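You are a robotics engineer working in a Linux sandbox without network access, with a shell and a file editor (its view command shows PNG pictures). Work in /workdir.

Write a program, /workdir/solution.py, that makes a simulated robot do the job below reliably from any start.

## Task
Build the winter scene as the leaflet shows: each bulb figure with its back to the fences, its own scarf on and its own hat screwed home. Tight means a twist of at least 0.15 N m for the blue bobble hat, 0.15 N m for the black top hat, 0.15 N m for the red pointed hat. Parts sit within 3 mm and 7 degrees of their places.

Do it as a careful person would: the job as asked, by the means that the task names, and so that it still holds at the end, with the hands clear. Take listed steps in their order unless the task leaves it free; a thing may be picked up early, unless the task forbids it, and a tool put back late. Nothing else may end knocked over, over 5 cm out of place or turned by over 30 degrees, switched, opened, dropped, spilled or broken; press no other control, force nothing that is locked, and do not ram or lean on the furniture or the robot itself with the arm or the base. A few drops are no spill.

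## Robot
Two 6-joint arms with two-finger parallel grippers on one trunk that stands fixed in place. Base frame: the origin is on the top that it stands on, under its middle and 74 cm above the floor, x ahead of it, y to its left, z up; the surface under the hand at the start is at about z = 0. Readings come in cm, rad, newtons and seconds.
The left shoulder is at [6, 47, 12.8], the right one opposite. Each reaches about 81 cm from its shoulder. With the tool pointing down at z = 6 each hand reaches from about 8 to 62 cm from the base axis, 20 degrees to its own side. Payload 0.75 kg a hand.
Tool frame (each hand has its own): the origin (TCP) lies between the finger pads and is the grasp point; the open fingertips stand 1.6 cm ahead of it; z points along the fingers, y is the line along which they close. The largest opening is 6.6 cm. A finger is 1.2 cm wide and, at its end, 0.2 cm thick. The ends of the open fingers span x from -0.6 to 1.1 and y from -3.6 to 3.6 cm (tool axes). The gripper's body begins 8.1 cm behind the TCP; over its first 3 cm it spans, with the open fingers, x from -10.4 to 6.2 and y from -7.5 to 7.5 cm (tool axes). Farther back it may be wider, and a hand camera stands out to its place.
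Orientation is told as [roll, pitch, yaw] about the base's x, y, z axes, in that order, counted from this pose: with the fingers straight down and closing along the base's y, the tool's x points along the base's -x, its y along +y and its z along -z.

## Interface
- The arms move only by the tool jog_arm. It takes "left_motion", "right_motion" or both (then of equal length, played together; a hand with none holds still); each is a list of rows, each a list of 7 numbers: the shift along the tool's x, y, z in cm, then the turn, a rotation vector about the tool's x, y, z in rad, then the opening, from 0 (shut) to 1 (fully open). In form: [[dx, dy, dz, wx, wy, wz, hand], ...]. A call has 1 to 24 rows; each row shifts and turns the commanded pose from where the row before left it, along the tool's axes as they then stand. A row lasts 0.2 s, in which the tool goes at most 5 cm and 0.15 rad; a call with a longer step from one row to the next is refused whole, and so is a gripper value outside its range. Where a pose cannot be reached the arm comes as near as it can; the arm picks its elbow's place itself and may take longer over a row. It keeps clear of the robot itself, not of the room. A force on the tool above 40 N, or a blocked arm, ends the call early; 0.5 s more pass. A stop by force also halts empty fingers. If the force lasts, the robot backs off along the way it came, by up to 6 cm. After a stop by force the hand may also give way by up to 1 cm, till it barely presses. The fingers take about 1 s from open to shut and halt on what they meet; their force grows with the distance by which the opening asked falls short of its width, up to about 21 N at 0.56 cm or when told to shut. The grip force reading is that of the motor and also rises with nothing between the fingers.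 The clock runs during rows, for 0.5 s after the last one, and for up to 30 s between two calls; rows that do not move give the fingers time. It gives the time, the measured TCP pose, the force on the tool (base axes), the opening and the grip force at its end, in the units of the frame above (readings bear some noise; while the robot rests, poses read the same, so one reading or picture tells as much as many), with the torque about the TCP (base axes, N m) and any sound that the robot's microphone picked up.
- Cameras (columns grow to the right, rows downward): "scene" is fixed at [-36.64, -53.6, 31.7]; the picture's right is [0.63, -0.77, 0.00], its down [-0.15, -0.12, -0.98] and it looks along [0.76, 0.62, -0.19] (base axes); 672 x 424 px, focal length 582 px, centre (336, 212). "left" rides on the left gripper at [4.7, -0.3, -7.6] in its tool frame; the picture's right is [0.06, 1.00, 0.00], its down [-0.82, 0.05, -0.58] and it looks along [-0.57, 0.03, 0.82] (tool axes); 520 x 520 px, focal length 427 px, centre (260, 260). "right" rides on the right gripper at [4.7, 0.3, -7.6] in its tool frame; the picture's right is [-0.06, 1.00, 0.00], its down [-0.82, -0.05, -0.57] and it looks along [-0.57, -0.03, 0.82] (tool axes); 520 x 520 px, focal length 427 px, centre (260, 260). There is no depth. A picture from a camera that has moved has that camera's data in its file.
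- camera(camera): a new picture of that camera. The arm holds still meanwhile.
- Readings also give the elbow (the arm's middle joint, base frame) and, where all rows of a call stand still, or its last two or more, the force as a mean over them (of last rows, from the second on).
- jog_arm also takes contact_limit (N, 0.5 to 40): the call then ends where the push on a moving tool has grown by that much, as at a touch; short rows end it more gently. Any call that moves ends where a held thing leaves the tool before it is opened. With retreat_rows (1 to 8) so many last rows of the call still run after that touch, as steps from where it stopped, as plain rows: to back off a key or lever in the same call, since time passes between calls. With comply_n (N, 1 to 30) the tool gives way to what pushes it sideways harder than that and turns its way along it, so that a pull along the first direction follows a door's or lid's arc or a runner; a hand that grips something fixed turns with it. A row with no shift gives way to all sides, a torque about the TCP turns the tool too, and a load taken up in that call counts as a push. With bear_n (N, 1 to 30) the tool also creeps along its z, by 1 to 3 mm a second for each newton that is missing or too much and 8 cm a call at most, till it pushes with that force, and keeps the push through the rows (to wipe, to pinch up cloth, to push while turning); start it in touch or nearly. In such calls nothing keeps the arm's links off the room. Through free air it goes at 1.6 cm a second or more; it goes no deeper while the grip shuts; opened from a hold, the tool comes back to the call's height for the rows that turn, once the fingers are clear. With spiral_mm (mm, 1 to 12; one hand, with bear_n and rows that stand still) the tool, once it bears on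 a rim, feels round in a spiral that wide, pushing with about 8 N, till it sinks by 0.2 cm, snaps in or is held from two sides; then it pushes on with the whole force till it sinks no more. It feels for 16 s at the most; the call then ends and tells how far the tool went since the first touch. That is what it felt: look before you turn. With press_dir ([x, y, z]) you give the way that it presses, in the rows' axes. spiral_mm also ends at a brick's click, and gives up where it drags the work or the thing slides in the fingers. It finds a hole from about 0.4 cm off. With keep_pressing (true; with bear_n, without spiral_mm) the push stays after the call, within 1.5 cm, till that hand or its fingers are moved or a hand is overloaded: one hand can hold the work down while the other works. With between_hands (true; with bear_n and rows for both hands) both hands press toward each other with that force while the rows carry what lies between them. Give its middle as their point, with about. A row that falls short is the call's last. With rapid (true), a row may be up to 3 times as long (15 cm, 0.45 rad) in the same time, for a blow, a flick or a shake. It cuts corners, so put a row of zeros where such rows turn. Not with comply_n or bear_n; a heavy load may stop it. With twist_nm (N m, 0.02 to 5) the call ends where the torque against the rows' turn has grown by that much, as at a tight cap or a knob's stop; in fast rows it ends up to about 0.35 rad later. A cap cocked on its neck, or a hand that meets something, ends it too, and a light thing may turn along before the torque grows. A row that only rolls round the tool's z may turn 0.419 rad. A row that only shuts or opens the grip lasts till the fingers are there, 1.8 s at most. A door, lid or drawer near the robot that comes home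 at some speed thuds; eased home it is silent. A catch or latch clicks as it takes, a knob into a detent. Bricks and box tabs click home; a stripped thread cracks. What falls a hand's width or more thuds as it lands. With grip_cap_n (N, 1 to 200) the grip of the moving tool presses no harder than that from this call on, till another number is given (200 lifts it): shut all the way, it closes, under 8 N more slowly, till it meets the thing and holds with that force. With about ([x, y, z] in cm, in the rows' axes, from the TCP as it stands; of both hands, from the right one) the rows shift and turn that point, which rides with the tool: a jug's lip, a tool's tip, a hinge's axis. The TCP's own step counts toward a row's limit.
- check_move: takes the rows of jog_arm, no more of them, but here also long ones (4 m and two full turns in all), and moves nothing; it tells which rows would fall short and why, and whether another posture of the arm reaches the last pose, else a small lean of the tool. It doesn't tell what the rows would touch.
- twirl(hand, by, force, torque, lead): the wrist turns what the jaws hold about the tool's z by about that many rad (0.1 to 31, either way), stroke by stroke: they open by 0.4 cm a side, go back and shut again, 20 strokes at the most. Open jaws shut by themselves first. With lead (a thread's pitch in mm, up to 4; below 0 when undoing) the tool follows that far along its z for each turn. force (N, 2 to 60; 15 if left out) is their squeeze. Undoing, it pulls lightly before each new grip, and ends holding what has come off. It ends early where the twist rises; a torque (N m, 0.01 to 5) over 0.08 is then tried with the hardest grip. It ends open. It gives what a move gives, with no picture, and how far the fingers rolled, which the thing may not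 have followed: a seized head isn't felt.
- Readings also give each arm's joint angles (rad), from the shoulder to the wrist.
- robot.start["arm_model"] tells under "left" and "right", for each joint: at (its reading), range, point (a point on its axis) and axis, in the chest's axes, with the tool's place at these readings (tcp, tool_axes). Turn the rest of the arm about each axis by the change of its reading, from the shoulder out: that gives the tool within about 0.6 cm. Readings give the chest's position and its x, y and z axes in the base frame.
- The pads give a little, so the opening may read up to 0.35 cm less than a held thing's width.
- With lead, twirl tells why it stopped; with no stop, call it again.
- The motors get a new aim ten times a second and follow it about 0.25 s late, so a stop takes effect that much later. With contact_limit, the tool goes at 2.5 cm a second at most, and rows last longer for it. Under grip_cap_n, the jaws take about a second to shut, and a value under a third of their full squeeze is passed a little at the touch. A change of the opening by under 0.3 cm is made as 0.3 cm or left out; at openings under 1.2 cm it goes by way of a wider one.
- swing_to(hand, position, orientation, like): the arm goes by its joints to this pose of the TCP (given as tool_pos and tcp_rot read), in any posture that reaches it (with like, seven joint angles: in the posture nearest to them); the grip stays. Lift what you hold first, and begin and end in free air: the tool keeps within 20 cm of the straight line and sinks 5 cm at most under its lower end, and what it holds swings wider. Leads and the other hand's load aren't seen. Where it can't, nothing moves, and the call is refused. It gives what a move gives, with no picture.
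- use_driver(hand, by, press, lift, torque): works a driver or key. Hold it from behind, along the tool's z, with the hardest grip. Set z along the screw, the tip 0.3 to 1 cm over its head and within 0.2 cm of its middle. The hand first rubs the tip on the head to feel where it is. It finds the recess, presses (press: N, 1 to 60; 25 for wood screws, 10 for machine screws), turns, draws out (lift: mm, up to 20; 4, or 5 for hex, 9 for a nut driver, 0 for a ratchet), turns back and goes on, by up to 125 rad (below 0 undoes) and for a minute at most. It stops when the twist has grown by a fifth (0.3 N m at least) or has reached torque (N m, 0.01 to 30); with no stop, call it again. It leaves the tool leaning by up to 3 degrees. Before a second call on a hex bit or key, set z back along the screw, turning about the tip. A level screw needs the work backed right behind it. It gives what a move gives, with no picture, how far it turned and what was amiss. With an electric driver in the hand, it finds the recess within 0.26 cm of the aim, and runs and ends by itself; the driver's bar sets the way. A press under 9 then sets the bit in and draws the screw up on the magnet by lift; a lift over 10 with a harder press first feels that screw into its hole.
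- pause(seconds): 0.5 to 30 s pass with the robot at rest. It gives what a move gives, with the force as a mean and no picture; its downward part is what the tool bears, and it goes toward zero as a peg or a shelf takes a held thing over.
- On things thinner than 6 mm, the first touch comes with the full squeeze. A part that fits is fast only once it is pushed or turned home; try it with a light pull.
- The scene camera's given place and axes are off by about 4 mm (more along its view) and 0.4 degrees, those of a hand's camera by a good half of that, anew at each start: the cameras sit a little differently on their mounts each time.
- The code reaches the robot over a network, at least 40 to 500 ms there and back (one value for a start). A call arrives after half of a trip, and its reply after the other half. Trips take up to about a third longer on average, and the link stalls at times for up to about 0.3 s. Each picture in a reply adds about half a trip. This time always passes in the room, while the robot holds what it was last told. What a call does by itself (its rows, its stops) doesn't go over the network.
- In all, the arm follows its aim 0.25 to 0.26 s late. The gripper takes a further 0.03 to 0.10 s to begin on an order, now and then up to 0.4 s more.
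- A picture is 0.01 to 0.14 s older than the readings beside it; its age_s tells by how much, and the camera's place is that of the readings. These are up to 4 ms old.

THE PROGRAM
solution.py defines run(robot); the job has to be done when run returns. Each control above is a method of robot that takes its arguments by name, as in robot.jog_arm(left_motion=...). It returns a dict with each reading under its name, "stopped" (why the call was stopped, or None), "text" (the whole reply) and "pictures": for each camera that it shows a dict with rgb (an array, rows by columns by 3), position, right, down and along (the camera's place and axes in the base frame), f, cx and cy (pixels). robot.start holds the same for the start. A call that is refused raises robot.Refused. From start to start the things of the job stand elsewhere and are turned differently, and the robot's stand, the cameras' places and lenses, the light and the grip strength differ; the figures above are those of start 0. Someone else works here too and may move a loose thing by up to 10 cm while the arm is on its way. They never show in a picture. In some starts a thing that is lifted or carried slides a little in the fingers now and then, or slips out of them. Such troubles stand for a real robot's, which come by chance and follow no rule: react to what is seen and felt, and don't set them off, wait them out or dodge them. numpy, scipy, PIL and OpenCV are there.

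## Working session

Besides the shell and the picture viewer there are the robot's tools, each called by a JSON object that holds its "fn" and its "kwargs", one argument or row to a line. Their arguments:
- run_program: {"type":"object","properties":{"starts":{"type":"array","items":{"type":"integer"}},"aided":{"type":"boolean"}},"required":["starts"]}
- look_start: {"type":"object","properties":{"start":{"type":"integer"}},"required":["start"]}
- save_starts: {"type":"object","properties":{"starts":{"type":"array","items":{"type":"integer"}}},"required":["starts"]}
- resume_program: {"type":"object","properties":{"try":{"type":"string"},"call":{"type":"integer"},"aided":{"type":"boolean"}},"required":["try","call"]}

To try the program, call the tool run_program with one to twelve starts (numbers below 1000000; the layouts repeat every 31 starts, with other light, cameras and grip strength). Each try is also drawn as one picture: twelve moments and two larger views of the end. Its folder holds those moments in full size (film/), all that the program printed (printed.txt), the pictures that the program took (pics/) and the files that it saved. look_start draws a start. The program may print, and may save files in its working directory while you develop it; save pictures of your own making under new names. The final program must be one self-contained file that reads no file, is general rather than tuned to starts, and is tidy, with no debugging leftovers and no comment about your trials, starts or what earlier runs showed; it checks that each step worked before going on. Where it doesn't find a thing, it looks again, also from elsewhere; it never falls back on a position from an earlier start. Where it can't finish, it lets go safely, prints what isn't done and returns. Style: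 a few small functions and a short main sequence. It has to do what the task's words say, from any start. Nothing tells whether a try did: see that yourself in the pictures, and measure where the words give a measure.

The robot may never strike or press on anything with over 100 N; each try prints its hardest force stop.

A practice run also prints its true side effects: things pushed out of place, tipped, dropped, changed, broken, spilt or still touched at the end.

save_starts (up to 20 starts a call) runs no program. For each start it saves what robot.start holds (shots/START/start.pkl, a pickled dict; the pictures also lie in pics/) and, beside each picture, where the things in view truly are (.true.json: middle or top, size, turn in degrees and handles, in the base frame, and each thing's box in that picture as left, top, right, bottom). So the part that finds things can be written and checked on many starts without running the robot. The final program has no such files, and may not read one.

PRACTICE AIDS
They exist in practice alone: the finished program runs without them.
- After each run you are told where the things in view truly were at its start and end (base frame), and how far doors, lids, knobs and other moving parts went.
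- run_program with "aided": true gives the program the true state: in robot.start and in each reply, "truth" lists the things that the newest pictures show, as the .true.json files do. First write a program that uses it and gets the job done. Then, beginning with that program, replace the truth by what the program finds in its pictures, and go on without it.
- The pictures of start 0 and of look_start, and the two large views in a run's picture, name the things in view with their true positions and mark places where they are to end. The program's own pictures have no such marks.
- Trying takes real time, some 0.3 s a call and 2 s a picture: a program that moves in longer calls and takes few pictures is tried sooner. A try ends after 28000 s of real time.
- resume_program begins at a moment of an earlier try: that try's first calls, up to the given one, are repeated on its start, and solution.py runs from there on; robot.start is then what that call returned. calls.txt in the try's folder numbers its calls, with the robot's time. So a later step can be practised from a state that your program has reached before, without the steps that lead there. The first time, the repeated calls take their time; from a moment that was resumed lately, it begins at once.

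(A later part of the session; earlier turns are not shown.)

View /workdir/start0/pics/000_scene.png

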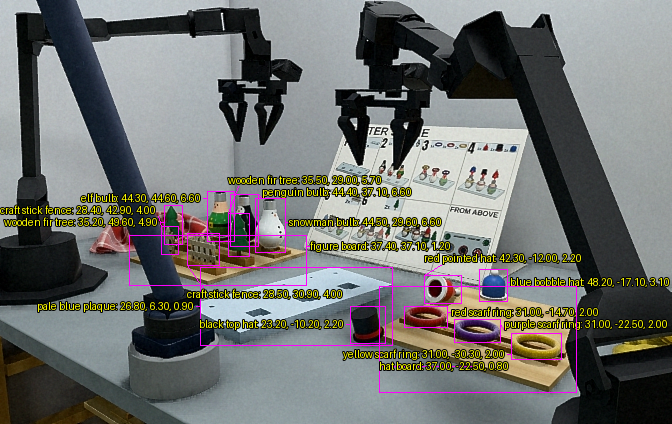

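```bash
cd /workdir; grep -l "twist_nm" exp/*.py _*.py; ls -lt exp | head -12; cat exp/m2.py | head -60; echo ----; cat exp/r1.py; echo ---; cat _r1.py; tail -40 solution.py | cut -c1-260
```

```text
exp/t6.py
total 348
-rw-r--r-- 1 agent agent   1747 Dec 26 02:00 q1.py
-rw-r--r-- 1 agent agent    801 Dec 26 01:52 q2.py
-rw-r--r-- 1 agent agent   1451 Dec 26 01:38 p1.py
-rw-r--r-- 1 agent agent   1271 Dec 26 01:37 p2.py
-rw-r--r-- 1 agent agent   1176 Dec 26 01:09 t6.py
-rw-r--r-- 1 agent agent   1878 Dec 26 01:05 m4.py
-rw-r--r-- 1 agent agent   3975 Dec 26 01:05 m1.py
-rw-r--r-- 1 agent agent    790 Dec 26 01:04 t5.py
-rw-r--r-- 1 agent agent    162 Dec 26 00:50 m3.py
-rw-r--r-- 1 agent agent    953 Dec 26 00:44 m2.py
-rw-r--r-- 1 agent agent    227 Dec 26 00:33 dbg.py
def run(robot):
    sc=setup(robot);np.set_printoptions(precision=2);rg=np.random.default_rng(0)
    a=sc.arms[1];T=pose(hand_axes(0.8,0),(30,-20,20));go_to(sc,a,T);sc.link.call('pause',seconds=30)
    a.jog([np.zeros(6)]);P0=a.read_pose();J0=np.delete(a.read('joint angles'),2);q0=a.q
    def show(w):s=step_between(P0,a.read_pose());print('%-5s'%w,s[3:]*10,s[:3]/DEG,(np.delete(a.read('joint angles'),2)-J0)/DEG)
    aim=a.motors.solve(a.aim);A0=a.aim.copy()
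    def to(T,n=1):a.jog([step_between(a.aim,T)/n]*n)
    for k in range(8):
        to(shift(z=1.5)@A0,2);to(shift(z=rg.normal()*.0)@A0,4);show('z')
    for k in range(8):
        a.jog(a.steps_through([aim-np.eye(6)[1]*2*DEG*u for u in(.5,1)],3));a.jog(a.steps_through([aim-np.eye(6)[1]*2*DEG*u for u in(.75,.5,.25,0)],3));show('sh')
    for k in range(12):
        aim[1]+=.3*DEG;a.jog(a.steps_through([aim],3));show('shd')
    for k in range(12):
        to(shift(z=-.2)@a.aim);show('zd')
----
from dev import *
def inhand(run,name,sh,z):
    A,log,c=load(run);V=[];raw=[]
    if run=='12':
        B,_,_=load('11',True)
        for s in A:A[s].table_colour=B[s].table_colour
    for l in log:
        if l['tag'] in(name,name+' under') and abs(other(A,l).width-6.6)>.5:
            v=view_of(A,l);o=other(A,l);v.pose=inv(o.tool)@v.pose;w=o.width;v.robot=[];V.append(v)
    oth=hand_pieces(np.eye(4),w);best=None
    for yaw in((0,22,45,67) if sh in(PENGUIN,SNOWMAN,ELF) else (0,90) if sh is FENCE else (0,)):
        G=pose(FINGERS_DOWN@rot_z(yaw*DEG),(.25,0,z))
        P=np.array([G]);M=[(v,v.unexplained([])) for v in V]
        for s in(1,.7,.5,.3):P,_=climb(sh,P,M,s*np.array([.06,.06,.05,.4,.4,.4]),80,100)
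        f=fit_outline(sh,P[0],V,doubt(.3,1),oth,(12,9,7,5,4,3,2,2))
        if best is None or f.count>best.count:best=f
    print(name,best.count,round(best.support,2),best.pose[:3,3],'sd',np.sqrt(np.diag(np.linalg.inv(best.information+doubt(1,1))))*[57,57,57,10,10,10])
    return V,best.pose,oth
def resid(sh,V,T,oth,dz=.4):
    R=[]
    for v in V:
        P,N,pa=sh.outline(carry(inv(T),v.eye));W=carry(T,P);O=N@T[:3,:3].T
        ok=~(hidden(v.eye,W+.12*O,[(sh,T)])|hidden(v.eye,W,oth,.1))
        off,sc,lk,fd=v.find_edges(W[ok],O[ok],pa[ok],5);R.append(np.c_[P[ok],N[ok],off/sc][fd])
    R=np.concatenate(R);out=[]
    for z in np.arange(0,12,dz):
        m=(abs(R[:,2]-z)<dz/2)&(abs(R[:,5])<.8)
        if m.sum()>5:out.append('%.1f:%+.2f'%(z,np.median(R[m,6])))
    print(' '.join(out));m=R[:,5]>.8;print('up',np.median(R[m,6]) if m.any() else None,'down',np.median(R[R[:,5]<-.8,6]))
if __name__=='__main__':
  ims=[];un=[]
  for name,sh,z in(('penguin',PENGUIN,10.6),('snowman',SNOWMAN,10.6),('elf',ELF,10.6),('tree',TREE,7.4),('fence',FENCE,5.6)):
    V,T,oth=inhand('11',name,sh,z);resid(sh,V,T,oth)
    for v in(V[0],V[2]):ims.append(draw(v,[(sh,T)])[::-1,::-1][130:,65:455])
    if z>10:
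        prof=np.array([[0,1.4],[1.41,1.75]]+[[3*np.cos(a),4.4+3*np.sin(a)] for a in np.linspace(-60,30,20)*DEG]+[[2.2,6.5],[1.85,7.15],[1.5,8],[1.28,9],[1.25,9.45],[1.27,11]])
        zs=np.arange(10,1.5,-.025);an=np.arange(-180,180,.6)*DEG;r=np.interp(zs,prof[:,1],prof[:,0])
        P=np.stack([r[:,None]*np.sin(an),-r[:,None]*np.cos(an),zs[:,None]+0*an],-1);W=carry(T,P)
        f=np.array([(unit(v.eye-W)*unit((P*[1,1,0])@T[:3,:3].T)).sum(-1) for v in V[:5]])
        I=np.array([sample(v.image,v.pixels(W),0) for v in V[:5]]);im=np.take_along_axis(I,f.argmax(0)[None,...,None],0)[0][...,::-1].astype(np.uint8).copy()
        for zz in range(2,10):im[int((10-zz)*40),::6]=(255,0,255);cv2.putText(im,str(zz),(0,int((10-zz)*40)),0,.4,(0,0,255))
        for a in range(0,600,50):im[::6,a]=(255,0,255)
        un.append(im)
  mont(ims,5,1,'v/a.png');cv2.imwrite('v/b.png',np.hstack(un))
---
from dev import *
def inhand(run,name,sh,z):
    A,log,c=load(run);V=[];raw=[]
    if run=='12':
        B,_,_=load('11',True)
        for s in A:A[s].table_colour=B[s].table_colour
    for l in log:
        if l['tag'] in(name,name+' under') and abs(other(A,l).width-6.6)>.5:
            v=view_of(A,l);o=other(A,l);v.pose=inv(o.tool)@v.pose;w=o.width;v.robot=[];V.append(v)
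    oth=hand_pieces(np.eye(4),w);best=None
    for yaw in((0,22,45,67) if sh in(PENGUIN,SNOWMAN,ELF) else (0,90) if sh is FENCE else (0,)):
        G=pose(FINGERS_DOWN@rot_z(yaw*DEG),(.25,0,z))
        P=np.array([G]);M=[(v,v.unexplained([])) for v in V]
        for s in(1,.7,.5,.3):P,_=climb(sh,P,M,s*np.array([.06,.06,.05,.4,.4,.4]),80,100)
        f=fit_outline(sh,P[0],V,doubt(.3,1),oth,(12,9,7,5,4,3,2,2))
        if best is None or f.count>best.count:best=f
    print(name,best.count,round(best.support,2),best.pose[:3,3],'sd',np.sqrt(np.diag(np.linalg.inv(best.information+doubt(1,1))))*[57,57,57,10,10,10])
    return V,best.pose,oth
def resid(sh,V,T,oth,dz=.4):
    R=[]
    for v in V:
        P,N,pa=sh.outline(carry(inv(T),v.eye));W=carry(T,P);O=N@T[:3,:3].T
        ok=~(hidden(v.eye,W+.12*O,[(sh,T)])|hidden(v.eye,W,oth,.1))
        off,sc,lk,fd=v.find_edges(W[ok],O[ok],pa[ok],5);R.append(np.c_[P[ok],N[ok],off/sc][fd])
    R=np.concatenate(R);out=[]
    for z in np.arange(0,12,dz):
        m=(abs(R[:,2]-z)<dz/2)&(abs(R[:,5])<.8)
        if m.sum()>5:out.append('%.1f:%+.2f'%(z,np.median(R[m,6])))
    print(' '.join(out));m=R[:,5]>.8;print('up',np.median(R[m,6]) if m.any() else None,'down',np.median(R[R[:,5]<-.8,6]))
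if __name__=='__main__':
  ims=[];un=[]
  for name,sh,z in(('penguin',PENGUIN,10.6),('snowman',SNOWMAN,10.6),('elf',ELF,10.6),('tree',TREE,7.4),('fence',FENCE,5.6)):
    V,T,oth=inhand('11',name,sh,z);resid(sh,V,T,oth)
    for v in(V[0],V[2]):ims.append(draw(v,[(sh,T)])[::-1,::-1][130:,65:455])
    if z>10:
        prof=np.array([[0,1.4],[1.41,1.75]]+[[3*np.cos(a),4.4+3*np.sin(a)] for a in np.linspace(-60,30,20)*DEG]+[[2.2,6.5],[1.85,7.15],[1.5,8],[1.28,9],[1.25,9.45],[1.27,11]])
        zs=np.arange(10,1.5,-.025);an=np.arange(-180,180,.6)*DEG;r=np.interp(zs,prof[:,1],prof[:,0])
        P=np.stack([r[:,None]*np.sin(an),-r[:,None]*np.cos(an),zs[:,None]+0*an],-1);W=carry(T,P)
        f=np.array([(unit(v.eye-W)*unit((P*[1,1,0])@T[:3,:3].T)).sum(-1) for v in V[:5]])
        I=np.array([sample(v.image,v.pixels(W),0) for v in V[:5]]);im=np.take_along_axis(I,f.argmax(0)[None,...,None],0)[0][...,::-1].astype(np.uint8).copy()
        for zz in range(2,10):im[int((10-zz)*40),::6]=(255,0,255);cv2.putText(im,str(zz),(0,int((10-zz)*40)),0,.4,(0,0,255))
        for a in range(0,600,50):im[::6,a]=(255,0,255)
        un.append(im)
  mont(ims,5,1,'v/a.png');cv2.imwrite('v/b.png',np.hstack(un))
        miss, turn = goal[:3, 3] - here[:3, 3], rot_vector(goal[:3, :3] @ here[:3, :3].T)
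        askew = length(turn * [1, 1, 1.6]) > 0.9 * DEG + within / 10
        if attempt and length(miss * [1, 1, 0.35]) < within * (1 + attempt / 12) and not askew:
            return
        if askew:
            turned = pose(rot(turn) @ arm.aim[:3, :3], arm.aim[:3, 3] + np.cross(turn, arm.tool[:3, 3] - here[:3, 3]) + UP)
            arm.jog(arm.steps_through([arm.motors.solve(turned)], 1))
        swing = not attempt or askew or abs(miss @ sideways) > 0.6 * within
        miss = miss * (1 if attempt < 2 else 0.7) - (0 if swing else (miss @ sideways) * sideways) - askew * UP
        rows = zip((1.2, 1.5, 1.5, 1.5, 1.25, 1, 0.75, 0.5, 0.25, 0), (0, -2, -2, -0.5, 1, 1, 0, 0, 0, 0))
        arm.slide([miss + up * UP + swing * side * stick * sideways for up, side in rows])


def sink(arm, depth, slack=0.3):
    """Lowers the tool in small steps; returns whether it went down this far without being held up."""
    top = arm.tool[2, 3]
    for asked in itertools.count(0.2, 0.2):
        arm.slide([-0.1 * UP, -0.2 * UP])
        gone = top - arm.tool[2, 3]
        if gone > depth or asked - gone > slack:
            return gone > depth
def run(robot):
    import sys
    sys.stdout=open('out.txt','w',buffering=1);np.set_printoptions(precision=3,suppress=True,linewidth=170)
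    def tr():
        T=robot.camera(camera='right')['truth'];return [(t['name'][:9],t['centre'],t['yaw'],t['tilt']) for t in T if any(w in t['name'] for w in('top hat','snowman','plaque'))]
    def jog(rows,**k):
        r=robot.jog_arm(left_motion=rows,**k);print('%.1f'%r['time_s'],r['stopped'],r['left_tool_pos'],'q6',r['left_joint angles'][-1],'w',r['left_grip_width'],r['left_grip_force'],'tq',r['left_ft_torque'],'f',r['left_force'],[l for l in r['text'].split('\n') 
    op=5.15/6.6
    jog([[0,0,0,0,0,-.4,op]]*3);print(tr())
    for s in range(6):
        jog([[0,0,0,0,0,0,0]]);n=0
        for k in range(4):
            r=jog([[0,0,.005,0,0,.1,0]]*8,twist_nm=.25);n+=1;print('   ',tr())
            if r['stopped']:break
        if r['stopped']:
            for k in range(8):
                jog([[0,0,0,0,0,.03,0]]*2+[[0,0,0,0,0,0,0]]*3);print('   ',tr())
            jog([[0,0,0,0,0,0,op]]);print(tr());break
        jog([[0,0,0,0,0,0,op]]);jog([[0,0,0,0,0,-.4,op]]*8);print(tr())
```

```bash
cd /workdir; ls runs/032_start3 runs/031_start3; cat runs/032_start3/out.txt | cut -c1-220 | tail -50; grep -l "tag='sur" exp/*.py; grep -l "46,-32" exp/*.py
```

```text
runs/031_start3:
cal.pkl
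calls.txt
film
film.png
log.pkl
out.txt
pics
printed.txt
solution.py
start.pkl

runs/032_start3:
calls.txt
film
film.png
out.txt
pics
printed.txt
solution.py
266.8 None [23.92, 9.75, 12.23] q6 0.374 w 4.0 32.6 tq [0.05, 0.1, 0.08] f [0.1, -2.4, 4.8] []
    [('pale blue', [24.1, 12.6, 0.9], -7.0, 0), ('snowman b', [23.7, 10.0, 6.5], -8.0, 1), ('black top', [23.7, 10.0, 12.3], 137.0, 1)]
269.4 None [23.88, 9.75, 12.19] q6 -0.424 w 4.0 32.6 tq [0.07, 0.07, 0.11] f [-0.7, -2.8, 4.0] []
    [('pale blue', [24.1, 12.6, 0.9], -7.0, 0), ('snowman b', [23.8, 10.0, 6.5], -9.0, 1), ('black top', [23.9, 10.1, 12.2], 91.0, 1)]
272.0 None [23.87, 9.73, 12.16] q6 -1.229 w 4.0 32.8 tq [0.17, 0.07, 0.14] f [1.1, -3.8, 5.3] []
    [('pale blue', [24.1, 12.6, 0.9], -7.0, 0), ('snowman b', [23.9, 9.9, 6.5], -9.0, 2), ('black top', [24.0, 10.0, 12.2], 45.0, 2)]
274.6 None [23.87, 9.73, 12.12] q6 -2.033 w 4.0 33.0 tq [0.08, 0.09, 0.15] f [-1.9, -0.5, 3.8] []
    [('pale blue', [24.1, 12.6, 0.9], -7.0, 0), ('snowman b', [23.9, 9.8, 6.5], -9.0, 2), ('black top', [24.1, 9.8, 12.1], -1.0, 2)]
275.9 None [23.88, 9.75, 12.01] q6 -2.035 w 5.2 0.1 tq [-0.03, 0.04, 0.06] f [-0.9, 1.0, 1.3] []
278.2 None [23.88, 9.88, 11.85] q6 1.148 w 5.2 0.0 tq [0.03, -0.01, -0.06] f [-1.6, 1.5, 1.1] []
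[('pale blue', [24.1, 12.6, 0.9], -7.0, 0), ('snowman b', [23.7, 9.8, 6.5], -9.0, 0), ('black top', [23.7, 9.8, 12.1], 0.0, 0)]
279.6 None [23.86, 9.86, 11.84] q6 1.161 w 4.0 33.9 tq [-0.05, 0.1, -0.07] f [-0.8, 1.6, 0.0] []
282.7 None [23.88, 9.83, 11.82] q6 0.375 w 4.0 32.7 tq [-0.15, 0.0, 0.12] f [-1.3, 2.1, 0.7] []
    [('pale blue', [24.1, 12.6, 0.9], -7.0, 0), ('snowman b', [23.8, 9.9, 6.5], -10.0, 1), ('black top', [23.8, 10.0, 12.1], -44.0, 1)]
285.3 None [23.91, 9.84, 11.75] q6 -0.422 w 4.0 32.4 tq [0.16, 0.21, 0.13] f [0.4, -3.2, 4.6] []
    [('pale blue', [24.1, 12.6, 0.9], -7.0, 0), ('snowman b', [23.8, 9.9, 6.5], -10.0, 1), ('black top', [23.9, 10.1, 12.0], -90.0, 1)]
287.9 None [23.94, 9.8, 11.72] q6 -1.222 w 4.0 32.6 tq [-0.07, 0.06, 0.12] f [-1.0, 0.9, 1.9] []
    [('pale blue', [24.1, 12.6, 0.9], -7.0, 0), ('snowman b', [23.8, 9.9, 6.5], -10.0, 2), ('black top', [24.0, 10.0, 12.0], -135.0, 2)]
290.4 None [23.97, 9.73, 11.67] q6 -2.028 w 4.0 33.2 tq [0.0, 0.05, 0.08] f [0.7, -2.0, 2.6] []
    [('pale blue', [24.1, 12.6, 0.9], -7.0, 0), ('snowman b', [23.9, 9.8, 6.5], -9.0, 2), ('black top', [24.0, 9.8, 12.0], 178.0, 2)]
291.8 None [24.0, 9.77, 11.65] q6 -2.03 w 5.2 0.1 tq [-0.1, 0.0, 0.01] f [0.0, 0.0, 1.0] []
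294.1 None [23.91, 9.8, 11.49] q6 1.148 w 5.2 0.0 tq [0.1, -0.02, -0.08] f [1.2, -2.1, 1.6] []
[('pale blue', [24.1, 12.6, 0.9], -7.0, 0), ('snowman b', [23.7, 9.9, 6.5], -9.0, 0), ('black top', [23.7, 9.9, 11.9], 179.0, 0)]
296.2 None [23.9, 9.83, 11.48] q6 1.161 w 4.0 32.9 tq [-0.31, -0.07, -0.15] f [-1.2, 3.5, -0.1] []
298.5 None [23.88, 9.77, 11.44] q6 0.372 w 4.0 33.0 tq [0.14, 0.14, 0.14] f [0.3, -2.9, 3.1] []
    [('pale blue', [24.1, 12.6, 0.9], -7.0, 0), ('snowman b', [23.7, 9.9, 6.5], -9.0, 1), ('black top', [23.8, 10.0, 11.9], 137.0, 1)]
301.1 None [23.86, 9.8, 11.43] q6 -0.429 w 4.0 32.9 tq [-0.17, -0.01, 0.1] f [-2.0, 1.2, 1.0] []
    [('pale blue', [24.1, 12.6, 0.9], -7.0, 0), ('snowman b', [23.8, 10.0, 6.5], -10.0, 1), ('black top', [23.8, 10.1, 11.9], 91.0, 1)]
303.7 None [23.88, 9.77, 11.36] q6 -1.225 w 4.0 32.7 tq [0.3, 0.19, 0.1] f [1.3, -3.8, 6.5] []
    [('pale blue', [24.1, 12.6, 0.9], -7.0, 0), ('snowman b', [23.8, 9.9, 6.5], -9.0, 2), ('black top', [24.0, 10.0, 11.8], 45.0, 2)]
306.6 stopped in row 8 (left hand): the torque grew by the amount asked; the commanded pose is now the measured one [23.91, 9.75, 11.32] q6 -1.885 w 4.0 33.3 tq [-0.07, -0.14, -0.03] f [-1.0, 2.5, -0.3] []
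    [('pale blue', [24.1, 12.6, 0.9], -7.0, 0), ('snowman b', [23.8, 9.9, 6.5], -10.0, 1), ('black top', [24.0, 9.9, 11.8], 10.0, 1)]
308.6 None [23.89, 9.78, 11.33] q6 -1.911 w 4.0 32.9 tq [-0.18, -0.03, 0.63] f [-2.8, 3.9, -0.1] []
    [('pale blue', [24.1, 12.7, 0.9], -8.0, 0), ('snowman b', [23.8, 9.9, 6.5], -11.0, 1), ('black top', [23.9, 9.9, 11.8], 9.0, 1)]
310.6 None [23.98, 9.76, 11.33] q6 -1.972 w 4.04 33.3 tq [0.12, 0.13, 0.66] f [0.5, -2.4, 2.2] []
    [('pale blue', [24.1, 12.6, 0.9], -8.0, 0), ('snowman b', [23.8, 9.9, 6.5], -11.0, 1), ('black top', [23.9, 9.8, 11.8], 8.0, 1)]
312.6 None [24.02, 9.8, 11.33] q6 -2.033 w 4.08 33.6 tq [-0.18, -0.07, 0.52] f [-1.8, 4.1, -0.5] []
    [('pale blue', [24.1, 12.6, 0.9], -8.0, 0), ('snowman b', [23.8, 9.9, 6.5], -11.0, 1), ('black top', [23.8, 9.9, 11.8], 9.0, 1)]
314.5 None [24.08, 9.83, 11.32] q6 -2.096 w 4.08 32.9 tq [-0.16, -0.01, 0.52] f [-0.2, 1.5, 0.2] []
    [('pale blue', [24.1, 12.6, 0.9], -8.0, 0), ('snowman b', [23.7, 9.9, 6.5], -11.0, 0), ('black top', [23.7, 9.9, 11.8], 9.0, 0)]
316.1 stopped in row 3 (left hand): the held thing left the tool; the commanded pose is now the measured one [24.15, 9.73, 11.31] q6 -2.169 w 0.0 24.8 tq [-0.06, -0.06, 0.05] f [0.9, -0.1, -0.1] []
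    [('pale blue', [24.1, 12.6, 0.9], -8.0, 0), ('snowman b', [22.5, 10.2, 6.6], -8.0, 14), ('black top', [21.2, 10.4, 11.8], 12.0, 14)]
318.1 None [24.21, 9.72, 11.33] q6 -2.225 w 0.0 25.2 tq [-0.06, -0.05, 0.07] f [0.2, -0.3, 0.3] []
    [('pale blue', [24.1, 12.6, 0.9], -8.0, 0), ('snowman b', [22.5, 10.1, 6.7], -8.0, 14), ('black top', [21.3, 10.4, 11.8], 12.0, 14)]
320.1 None [24.16, 9.7, 11.33] q6 -2.286 w 0.0 24.8 tq [-0.05, -0.06, 0.1] f [1.1, -1.0, -0.7] []
    [('pale blue', [24.1, 12.6, 0.9], -8.0, 0), ('snowman b', [22.5, 10.1, 6.7], -8.0, 14), ('black top', [21.2, 10.4, 11.8], 12.0, 14)]
322.1 None [24.16, 9.72, 11.33] q6 -2.346 w 0.0 25.6 tq [-0.05, -0.06, 0.07] f [-1.9, 2.3, -1.0] []
    [('pale blue', [24.1, 12.6, 0.9], -8.0, 0), ('snowman b', [22.5, 10.1, 6.7], -8.0, 14), ('black top', [21.2, 10.4, 11.8], 12.0, 14)]
323.9 None [24.21, 9.71, 11.32] q6 -2.351 w 5.16 0.1 tq [-0.09, -0.09, 0.0] f [-0.4, 0.2, 0.0] []
[('pale blue', [24.1, 12.6, 0.9], -8.0, 0), ('snowman b', [22.4, 10.1, 6.7], -8.0, 15), ('black top', [21.1, 10.3, 11.8], 12.0, 15)]
exp/t4.py
exp/o6.py
exp/t4.py
```

```bash
cd /workdir; cat exp/t4.py; echo; cat exp/p1.py; ls runs/031_start3/pics | head; head -20 runs/031_start3/calls.txt; nproc; free -g
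```

```text
class Scene:
    def __init__(s,robot):
        s.robot=robot;s.arms=[Arm(robot,'left'),Arm(robot,'right')];s.log=[];s.tag=''
        s.fixed=[(TRUNK,np.eye(4)),(Shape(box((15,70),70,(0,13)),box((52,80),70,(0,30)),box((-30,90),(66,70),(0,70)),spacing=5),np.eye(4))]
    def obstacles(s,arm,without=()):
        return s.fixed[:1 if without else 2]+[p for a in s.arms if a is not arm for p in a.pieces()]
    def picture(s,a):
        r=s.robot.camera(camera=a.side);o=[b for b in s.arms if b is not a][0]
        strip=lambda r:{k:v for k,v in r.items() if k not in('truth','text','pictures')}
        pic=dict(r['pictures'][a.side]);v=View(a,pic);pic['rgb']=cv2.imencode('.png',pic['rgb'])[1]
        s.log.append(dict(tag=s.tag,side=a.side,pic=pic,truth=r.get('truth'),read=strip(a.reply),other=strip(o.reply)))
        return v
def run(robot):
    import pickle,sys,time
    sys.stdout=open('out.txt','w',buffering=1);np.set_printoptions(precision=2,suppress=True,linewidth=170)
    sc=Scene(robot);L,R=sc.arms;pickle.dump(dict(robot.start),open('start.pkl','wb'));t0=time.process_time()
    park(sc,R);plaque=None;S=[]
    for a,g in((L,1),(R,-1)):
        sc.tag='cal';seen=[]
        for k in range(8):
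            v=look(sc,a,[32,5,0] if plaque is None else plaque[:3,3],(32,38) if plaque is not None else (38,),(65,50,75)[k%3]*DEG,seen,[1])
            if v is None:print('no view');continue
            seen.append(v);f=sight_plaque(v,plaque)
            print(k,v.eye,a.q,f and(f.count,round(f.support,2)),round(time.process_time()-t0,1))
            if f:
                S.append((v,inv(v.pose)@f.pose,f.information))
                plaque,each=calibrate(sc.arms,S,f.pose if plaque is None else plaque)
        sc.tag='survey'
        for x,y in((26,26),(48,26),(48,46),(26,46)) if g>0 else ((26,-12),(46,-12),(46,-32),(26,-32)):
            seen=[]
            for slope in(70,50):
                v=look(sc,a,[x,y,2],(34,40),slope*DEG,seen,[1])
                if v:seen.append(v);print(x,y,v.eye,round(time.process_time()-t0,1))
        sc.tag='leaflet';look(sc,a,[58,5,8],(46,),35*DEG,[],[1])
        park(sc,a)
    c={a.side:a.errors for a in sc.arms};c['plaque']=plaque
    t=[t for l in sc.log for t in l['truth'] if 'plaque' in t['name']][-1]
    print('cal',len(S),plaque[:2,3]-t['centre'][:2],wrap(heading(plaque)/DEG-t['yaw'],360),each)
    pickle.dump(c,open('cal.pkl','wb'));pickle.dump(sc.log,open('log.pkl','wb'))

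from dev import *
seed=int(sys.argv[2]) if len(sys.argv)>2 else 0
for n in eval(sys.argv[1]):
    sc=truth_scene(n,seed);out=[];t0=time.time()
    s0=plaque_slack(sc,sc.plaque.pose);T=better_plaque_pose(sc,sc.plaque.pose)
    if T is not None:out.append('plaque %.2f>%.2f by %s %.0f'%(s0,plaque_slack(sc,T),(T-sc.plaque.pose)[:2,3].round(1),wrap(heading(T)-heading(sc.plaque.pose))/DEG));sc.plaque.pose=T
    elif s0<.085:out.append('PLAQUE STUCK %.2f'%s0)
    for step in sc.steps:
        for th in step*2:
            if th.placed:continue
            if th.pose is None:th.pose=th.places()[0];th.placed=True;continue
            s=''
            try:
                for k in range(4):
                    t=time.time();M=plan_moves(sc,th)
                    for m in M:
                        th.pose=m.end;p=carry(inv(m.grip),PAD*UP)
                        s+=' %s%.0f'%(m.arm.side[0],180-lean(m.grip)/DEG)+('@%.1f,%.1f'%(p[0],p[2]) if length(p-th.pinches[0][:3])>.1 else '')+('' if m.last else '>%s%s'%('L'*int(lean(m.end)>1),m.end[:3,3].round()))
                    s+=' (%.0fs)'%(time.time()-t) if time.time()-t>3 else ''
                    if m.last:th.pose=th.pose@shift(z=-th.thread);th.placed=True;break
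                if k or len(M)>1 or lean(m.grip)<135*DEG:out.append(th.name+s)
            except Trouble as e:out.append(th.name+s+' FAIL(%.0fs)'%(time.time()-t))
    print(n,' | '.join(out),'%.0fs'%(time.time()-t0),flush=True)
000_left.json
000_left.png
000_right.json
000_right.png
000_scene.json
000_scene.png
017_right.json
017_right.png
019_right.json
019_right.png
1 4.1 s jog_arm
2 5.4 s jog_arm
3 7.9 s jog_arm
4 9.2 s jog_arm
5 10.3 s jog_arm
6 11.6 s jog_arm
7 12.9 s jog_arm
8 15.0 s jog_arm
9 19.5 s jog_arm
10 21.0 s jog_arm
11 21.9 s jog_arm
12 26.9 s jog_arm
13 27.1 s camera
14 31.1 s jog_arm
15 31.3 s camera
16 31.6 s camera
17 35.2 s jog_arm
18 37.9 s jog_arm
19 39.0 s jog_arm
20 41.7 s jog_arm
2
               total        used        free      shared  buff/cache   available
Mem:               3           0           3           0           0           3
Swap:              0           0           0
```

```bash
cd /workdir; cat runs/030_start1/out.txt | cut -c1-200 | head -90
```

```text
30 74 0 [14.26 18.17 13.  ] every row is in reach
30 74 -80 [14.26 18.17 13.  ] every row is in reach
30 77 0 [12.74 17.78 13.  ] every row is in reach
30 77 -80 [12.74 17.78 13.  ] every row is in reach
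30 80 0 [11.2  17.47 13.  ] left hand would fall short: row 1 (row 1: the arm would meet the robot's body; short by 2.1 cm and 0.0 rad; no clear posture reaches the last pose from here; it does with t
30 80 -80 [11.2  17.47 13.  ] left hand would fall short: row 1 (row 1: the arm would meet the robot's body; short by 2.1 cm and 0.122 rad; no clear posture reaches the last pose from here; it does wi
30 84 0 [ 9.13 17.17 13.  ] left hand would fall short: row 1 (row 1: the arm would meet the robot's body; short by 4.4 cm and 0.0 rad; no clear posture reaches the last pose from here; it does with t
30 84 -80 [ 9.13 17.17 13.  ] left hand would fall short: row 1 (row 1: the arm would meet the robot's body; short by 4.5 cm and 0.244 rad; no clear posture reaches the last pose from here; it does wi
30 90 0 [ 5.99 17.01 13.  ] left hand would fall short: row 1 (row 1: the arm would meet the robot's body; short by 7.9 cm and 0.0 rad; no clear posture reaches the last pose from here; it does with t
30 90 -80 [ 5.99 17.01 13.  ] left hand would fall short: row 1 (row 1: the arm would meet the robot's body; short by 7.9 cm and 0.384 rad; no clear posture reaches the last pose from here; it does wi
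40 74 0 [17.02  8.56 13.  ] every row is in reach
40 74 -80 [17.02  8.56 13.  ] every row is in reach
40 77 0 [14.99  8.04 13.  ] every row is in reach
40 77 -80 [14.99  8.04 13.  ] every row is in reach
40 80 0 [12.94  7.62 13.  ] left hand would fall short: row 1 (row 1: the arm would meet the robot's body; short by 2.5 cm and 0.0 rad; no clear posture reaches the last pose from here; it does with t
40 80 -80 [12.94  7.62 13.  ] left hand would fall short: row 1 (row 1: the arm would meet the robot's body; short by 2.5 cm and 0.157 rad; no clear posture reaches the last pose from here; it does wi
40 84 0 [10.17  7.23 13.  ] left hand would fall short: row 1 (row 1: the arm would meet the robot's body; short by 5.4 cm and 0.0 rad; no clear posture reaches the last pose from here; it does with t
40 84 -80 [10.17  7.23 13.  ] left hand would fall short: row 1 (row 1: the arm would meet the robot's body; short by 5.4 cm and 0.297 rad; no clear posture reaches the last pose from here; it does wi
40 90 0 [ 5.99  7.01 13.  ] left hand would fall short: row 1 (row 1: the arm would meet the robot's body; short by 9.6 cm and 0.0 rad; no clear posture reaches the last pose from here; it does with t
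40 90 -80 [ 5.99  7.01 13.  ] left hand would fall short: row 1 (row 1: the arm would meet the robot's body; short by 9.7 cm and 0.471 rad; no clear posture reaches the last pose from here; it does wi
50 74 0 [19.77 -1.05 13.  ] every row is in reach
50 74 -80 [19.77 -1.05 13.  ] every row is in reach
50 77 0 [17.24 -1.71 13.  ] left hand would fall short: row 1 (row 1: the arm would meet the robot's body; short by 0.4 cm and 0.0 rad; no clear posture reaches the last pose from here; it does with t
50 77 -80 [17.24 -1.71 13.  ] left hand would fall short: row 1 (row 1: the arm would meet the robot's body; short by 0.4 cm and 0.017 rad; no clear posture reaches the last pose from here; it does wi
50 80 0 [14.67 -2.23 13.  ] left hand would fall short: row 1 (row 1: the arm would meet the robot's body; short by 3.5 cm and 0.0 rad; no clear posture reaches the last pose from here; it does with t
50 80 -80 [14.67 -2.23 13.  ] left hand would fall short: row 1 (row 1: the arm would meet the robot's body; short by 3.4 cm and 0.192 rad; no clear posture reaches the last pose from here; it does wi
50 84 0 [11.22 -2.72 13.  ] left hand would fall short: row 1 (row 1: the arm would meet the robot's body; short by 7.3 cm and 0.0 rad; no clear posture reaches the last pose from here; it does with t
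50 84 -80 [11.22 -2.72 13.  ] left hand would fall short: row 1 (row 1: the arm would meet the robot's body; short by 7.1 cm and 0.367 rad; no clear posture reaches the last pose from here; it does wi
50 90 0 [ 5.99 -2.99 13.  ] left hand would fall short: row 1 (row 1: the arm would meet the robot's body; short by 12.4 cm and 0.0 rad; no clear posture reaches the last pose from here)
50 90 -80 [ 5.99 -2.99 13.  ] left hand would fall short: row 1 (row 1: the arm would meet the robot's body; short by 12.5 cm and 0.541 rad; no clear posture reaches the last pose from here)
55 74 0 [21.15 -5.86 13.  ] every row is in reach
55 74 -80 [21.15 -5.86 13.  ] every row is in reach
55 77 0 [18.36 -6.58 13.  ] left hand would fall short: row 1 (row 1: the arm would meet the robot's body; short by 0.4 cm and 0.0 rad; no clear posture reaches the last pose from here; it does with t
55 77 -80 [18.36 -6.58 13.  ] left hand would fall short: row 1 (row 1: the arm would meet the robot's body; short by 0.4 cm and 0.017 rad; no clear posture reaches the last pose from here; it does wi
55 80 0 [15.54 -7.15 13.  ] left hand would fall short: row 1 (row 1: the arm would meet the robot's body; short by 4.0 cm and 0.0 rad; no clear posture reaches the last pose from here; it does with t
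55 80 -80 [15.54 -7.15 13.  ] left hand would fall short: row 1 (row 1: the arm would meet the robot's body; short by 4.1 cm and 0.209 rad; no clear posture reaches the last pose from here; it does wi
55 84 0 [11.74 -7.69 13.  ] left hand would fall short: row 1 (row 1: the arm would meet the robot's body; short by 8.4 cm and 0.0 rad; no clear posture reaches the last pose from here; it does with t
55 84 -80 [11.74 -7.69 13.  ] left hand would fall short: row 1 (row 1: the arm would meet the robot's body; short by 8.4 cm and 0.384 rad; no clear posture reaches the last pose from here; it does wi
55 90 0 [ 5.99 -7.99 13.  ] left hand would fall short: row 1 (row 1: the arm would meet the robot's body; short by 14.2 cm and 0.0 rad; no clear posture reaches the last pose from here)
55 90 -80 [ 5.99 -7.99 13.  ] left hand would fall short: row 1 (row 1: the arm would meet the robot's body; short by 14.2 cm and 0.576 rad; no clear posture reaches the last pose from here)
[0.24, -0.68, 1.2, 0.76, 1.94, 0.26] left hand would fall short: row 1 (row 1: the arm can't take that pose from this posture; short by 1.1 cm and 0.017 rad; no clear posture reaches the last pose fro
[0.24, -0.8, 1.2, 0.76, 1.94, 0.26] left hand would fall short: row 1 (row 1: the arm would meet the robot's body; short by 13.2 cm and 0.314 rad; another posture of the arm reaches the last pose)
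[0.24, -0.9, 1.5, 0.76, 2.1, 0.26] left hand would fall short: row 1 (row 1: the arm would meet the robot's body; short by 6.8 cm and 0.14 rad; another posture of the arm reaches the last pose)
```

```bash
cd /workdir; cat runs/029_start1/out.txt | cut -c1-220 | head -120; grep -n "screw\|tight" -i runs/031_start3/printed.txt | head
```

```text
G [0.21 0.25] -0.25751234937741185
penguin left 0.03 pitch 0 0.0s
 grip 2.44 d[-0.16 -0.07 -0.03] tilt 0.5 yaw 0.4
 views [(0, array([ -3., -19.,  17.])), (1, array([ 17., -14.,  11.])), (2, array([ 5., -1., 19.]))] fit 263 0.66 d[-0.11 -0.22  0.17] tilt 0.5 yaw 0.1 | base d[-0.03  0.02  0.01] tilt 0.0 yaw -0.0
  truth err [-1.02 -0.11  0.24] yaw 0.3 tilt 0 0.9
    shot [-2.08  0.34  9.56] 0.4 0.2 0.9
    shot [ 0.78 -0.38 -0.35] 0.7 0.3 1.1
    shot [-0.43  0.88  4.56] 0.5 0.2 2.0
    shot [-0.17  0.61  2.96] 0.5 0.3 1.9
    shot [ 1.01 -0.38  1.55] 0.6 0.3 1.2
    shot [0.53 0.75 3.56] 0.5 0.2 1.1
    shot [0.52 0.29 3.17] 0.6 0.2 2.2
    sink [ 0.77 -0.71  0.55] 0.6 0.3 1.9
    sink [ 0.16 -0.06  0.06] 0.5 0.3 1.2
    sink [ 0.23  0.04 -2.34] 0.5 0.3 1.1
    sink [-0.37  0.7  -2.73] 0.4 0.3 1.4
    sink [ 0.64 -0.52 -6.24] 0.5 0.3 1.3
    sink [  0.2   -0.14 -10.82] 0.4 0.4 7.2
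 home [  0.2   -0.14 -10.82] [ 5.4 -7.3  7.2] 2.44
  truth [([33.6, 3.2, 6.5], 169.0, 0)] [([24.3, 2.2, 0.9], 169.0, 0)]
 goal [33.69  3.21  6.46] 2.1s
snowman left 0.21 pitch 0 0.2s
 grip 2.47 d[-0.02 -0.07  0.22] tilt 0.3 yaw 0.1
 views [(4, array([ 16., -12.,  16.])), (5, array([-12., -23.,  19.])), (6, array([ 5., -1., 18.]))] fit 325 0.78 d[-0.14 -0.15 -0.22] tilt 0.7 yaw 0.3 | base d[-0.    0.01 -0.  ] tilt 0.0 yaw 0.1
  truth err [-0.15 -0.16 -0.36] yaw 0.9 tilt 0 0.5
    shot [-2.07  0.98  5.25] 0.2 -0.1 2.4
    shot [ 1.21 -1.27 -0.76] 0.6 -0.0 1.7
    shot [0.41 0.2  2.95] 0.4 -0.0 2.7
    sink [-0.13  0.34  2.05] 0.3 0.0 2.0
    sink [0.12 0.28 0.47] 0.3 0.1 3.1
    sink [ 0.56 -0.33 -2.15] 0.4 -0.0 2.4
    sink [ 0.2   0.16 -3.23] 0.3 0.0 2.8
    sink [ -0.25   0.45 -11.03] 0.2 -0.0 8.8
 home [ -0.25   0.45 -11.03] [ 0.1 -3.4  8.8] 2.47
  truth [([24.8, 5.0, 6.5], 169.0, 0)] [([24.3, 2.2, 0.9], 169.0, 0)]
 goal [24.85  4.92  6.45] 2.3s
elf left 0.61 pitch 10 0.6s
 grip 2.46 d[0.06 0.06 0.04] tilt 0.3 yaw 0.2
 views [(8, array([ -3., -20.,  17.])), (9, array([ 18., -14.,  11.])), (10, array([ 6.,  2., 18.]))] fit 275 0.68 d[ 0.03  0.04 -0.18] tilt 1.0 yaw 5.5 | base d[ 0.02 -0.05 -0.  ] tilt 0.0 yaw -0.0
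  truth err [-0.35  0.3  -0.17] yaw -0.8 tilt 1 1.2
    shot [-2.22  1.53  5.21] 0.5 0.4 2.8
    shot [ 0.59 -2.44  0.11] 0.2 0.4 3.0
    shot [0.27 0.7  4.02] 0.3 0.4 1.8
    shot [-0.19 -0.51  2.32] 0.2 0.4 2.8
    sink [-0.68  0.01  0.93] 0.3 0.4 2.3
    sink [-0.7  -0.1  -0.27] 0.4 0.3 2.3
    sink [-0.72  0.39 -1.27] 0.4 0.3 5.4
    sink [-0.59  0.5  -4.48] 0.3 0.5 2.3
    sink [ -0.81   0.63 -11.08] 0.5 0.4 13.3
 home [ -0.81   0.63 -11.08] [ 0.9 -2.6 13.3] 2.41
  truth [([16.0, 6.7, 6.5], 170.0, 0)] [([24.3, 2.2, 0.9], 169.0, 0)]
 goal [16.    6.67  6.45] 2.8s
yellow scarf right 0.75 pitch 10 0.8s
 grip 5.4 d[-0.07  0.01  0.07] tilt 0.0 yaw -0.8
 views [(12, array([-3., 17.,  7.])), (13, array([15., 12.,  2.])), (14, array([ 0.,  4., 11.]))] fit 111 0.48 d[-0.01  0.06  0.16] tilt 0.5 yaw 0.2 | base d[ 0.06 -0.08 -0.07] tilt 0.3 yaw -0.0
  truth err [-1.57  2.1   0.62] yaw -0.7 tilt 1 1.2
  ring [ 0.08 -0.37 -0.67] [ 7.8 12.6  0.7]
  ring [  0.23   0.57 -10.84] [ 6.8 12.   0.3]
  ring [  0.37   0.09 -24.23] [ 7.  13.5  0.9]
    shot [  0.52   0.9  -47.43] 0.9 -0.8 1.3
 home [  0.52   0.9  -47.43] [5.2 9.8 1.3] 5.4
  truth [([33.6, 3.3, 7.4], -92.0, 2), ([31.6, -20.3, 2.0], 90.0, 0), ([31.6, -28.1, 2.0], 90.0, 0)] [([24.3, 2.2, 0.9], 169.0, 0)]
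 goal [33.68  3.29  7.65] 2.9s
red scarf right 0.84 pitch 0 2.0s
 grip 5.42 d[-0.01  0.11 -0.05] tilt 0.4 yaw 0.0
JOG left 40 {} from [ 0.59  1.    0.53  0.9   2.16 -1.96] at [ 0.24 -0.68  1.2   0.76  1.94  0.26] | ["left joints allow a turn about the tool's z of: [3.316, -2.793]", 'chest position: [-0.01, 0.01, 12.81]', 'chest axes
```

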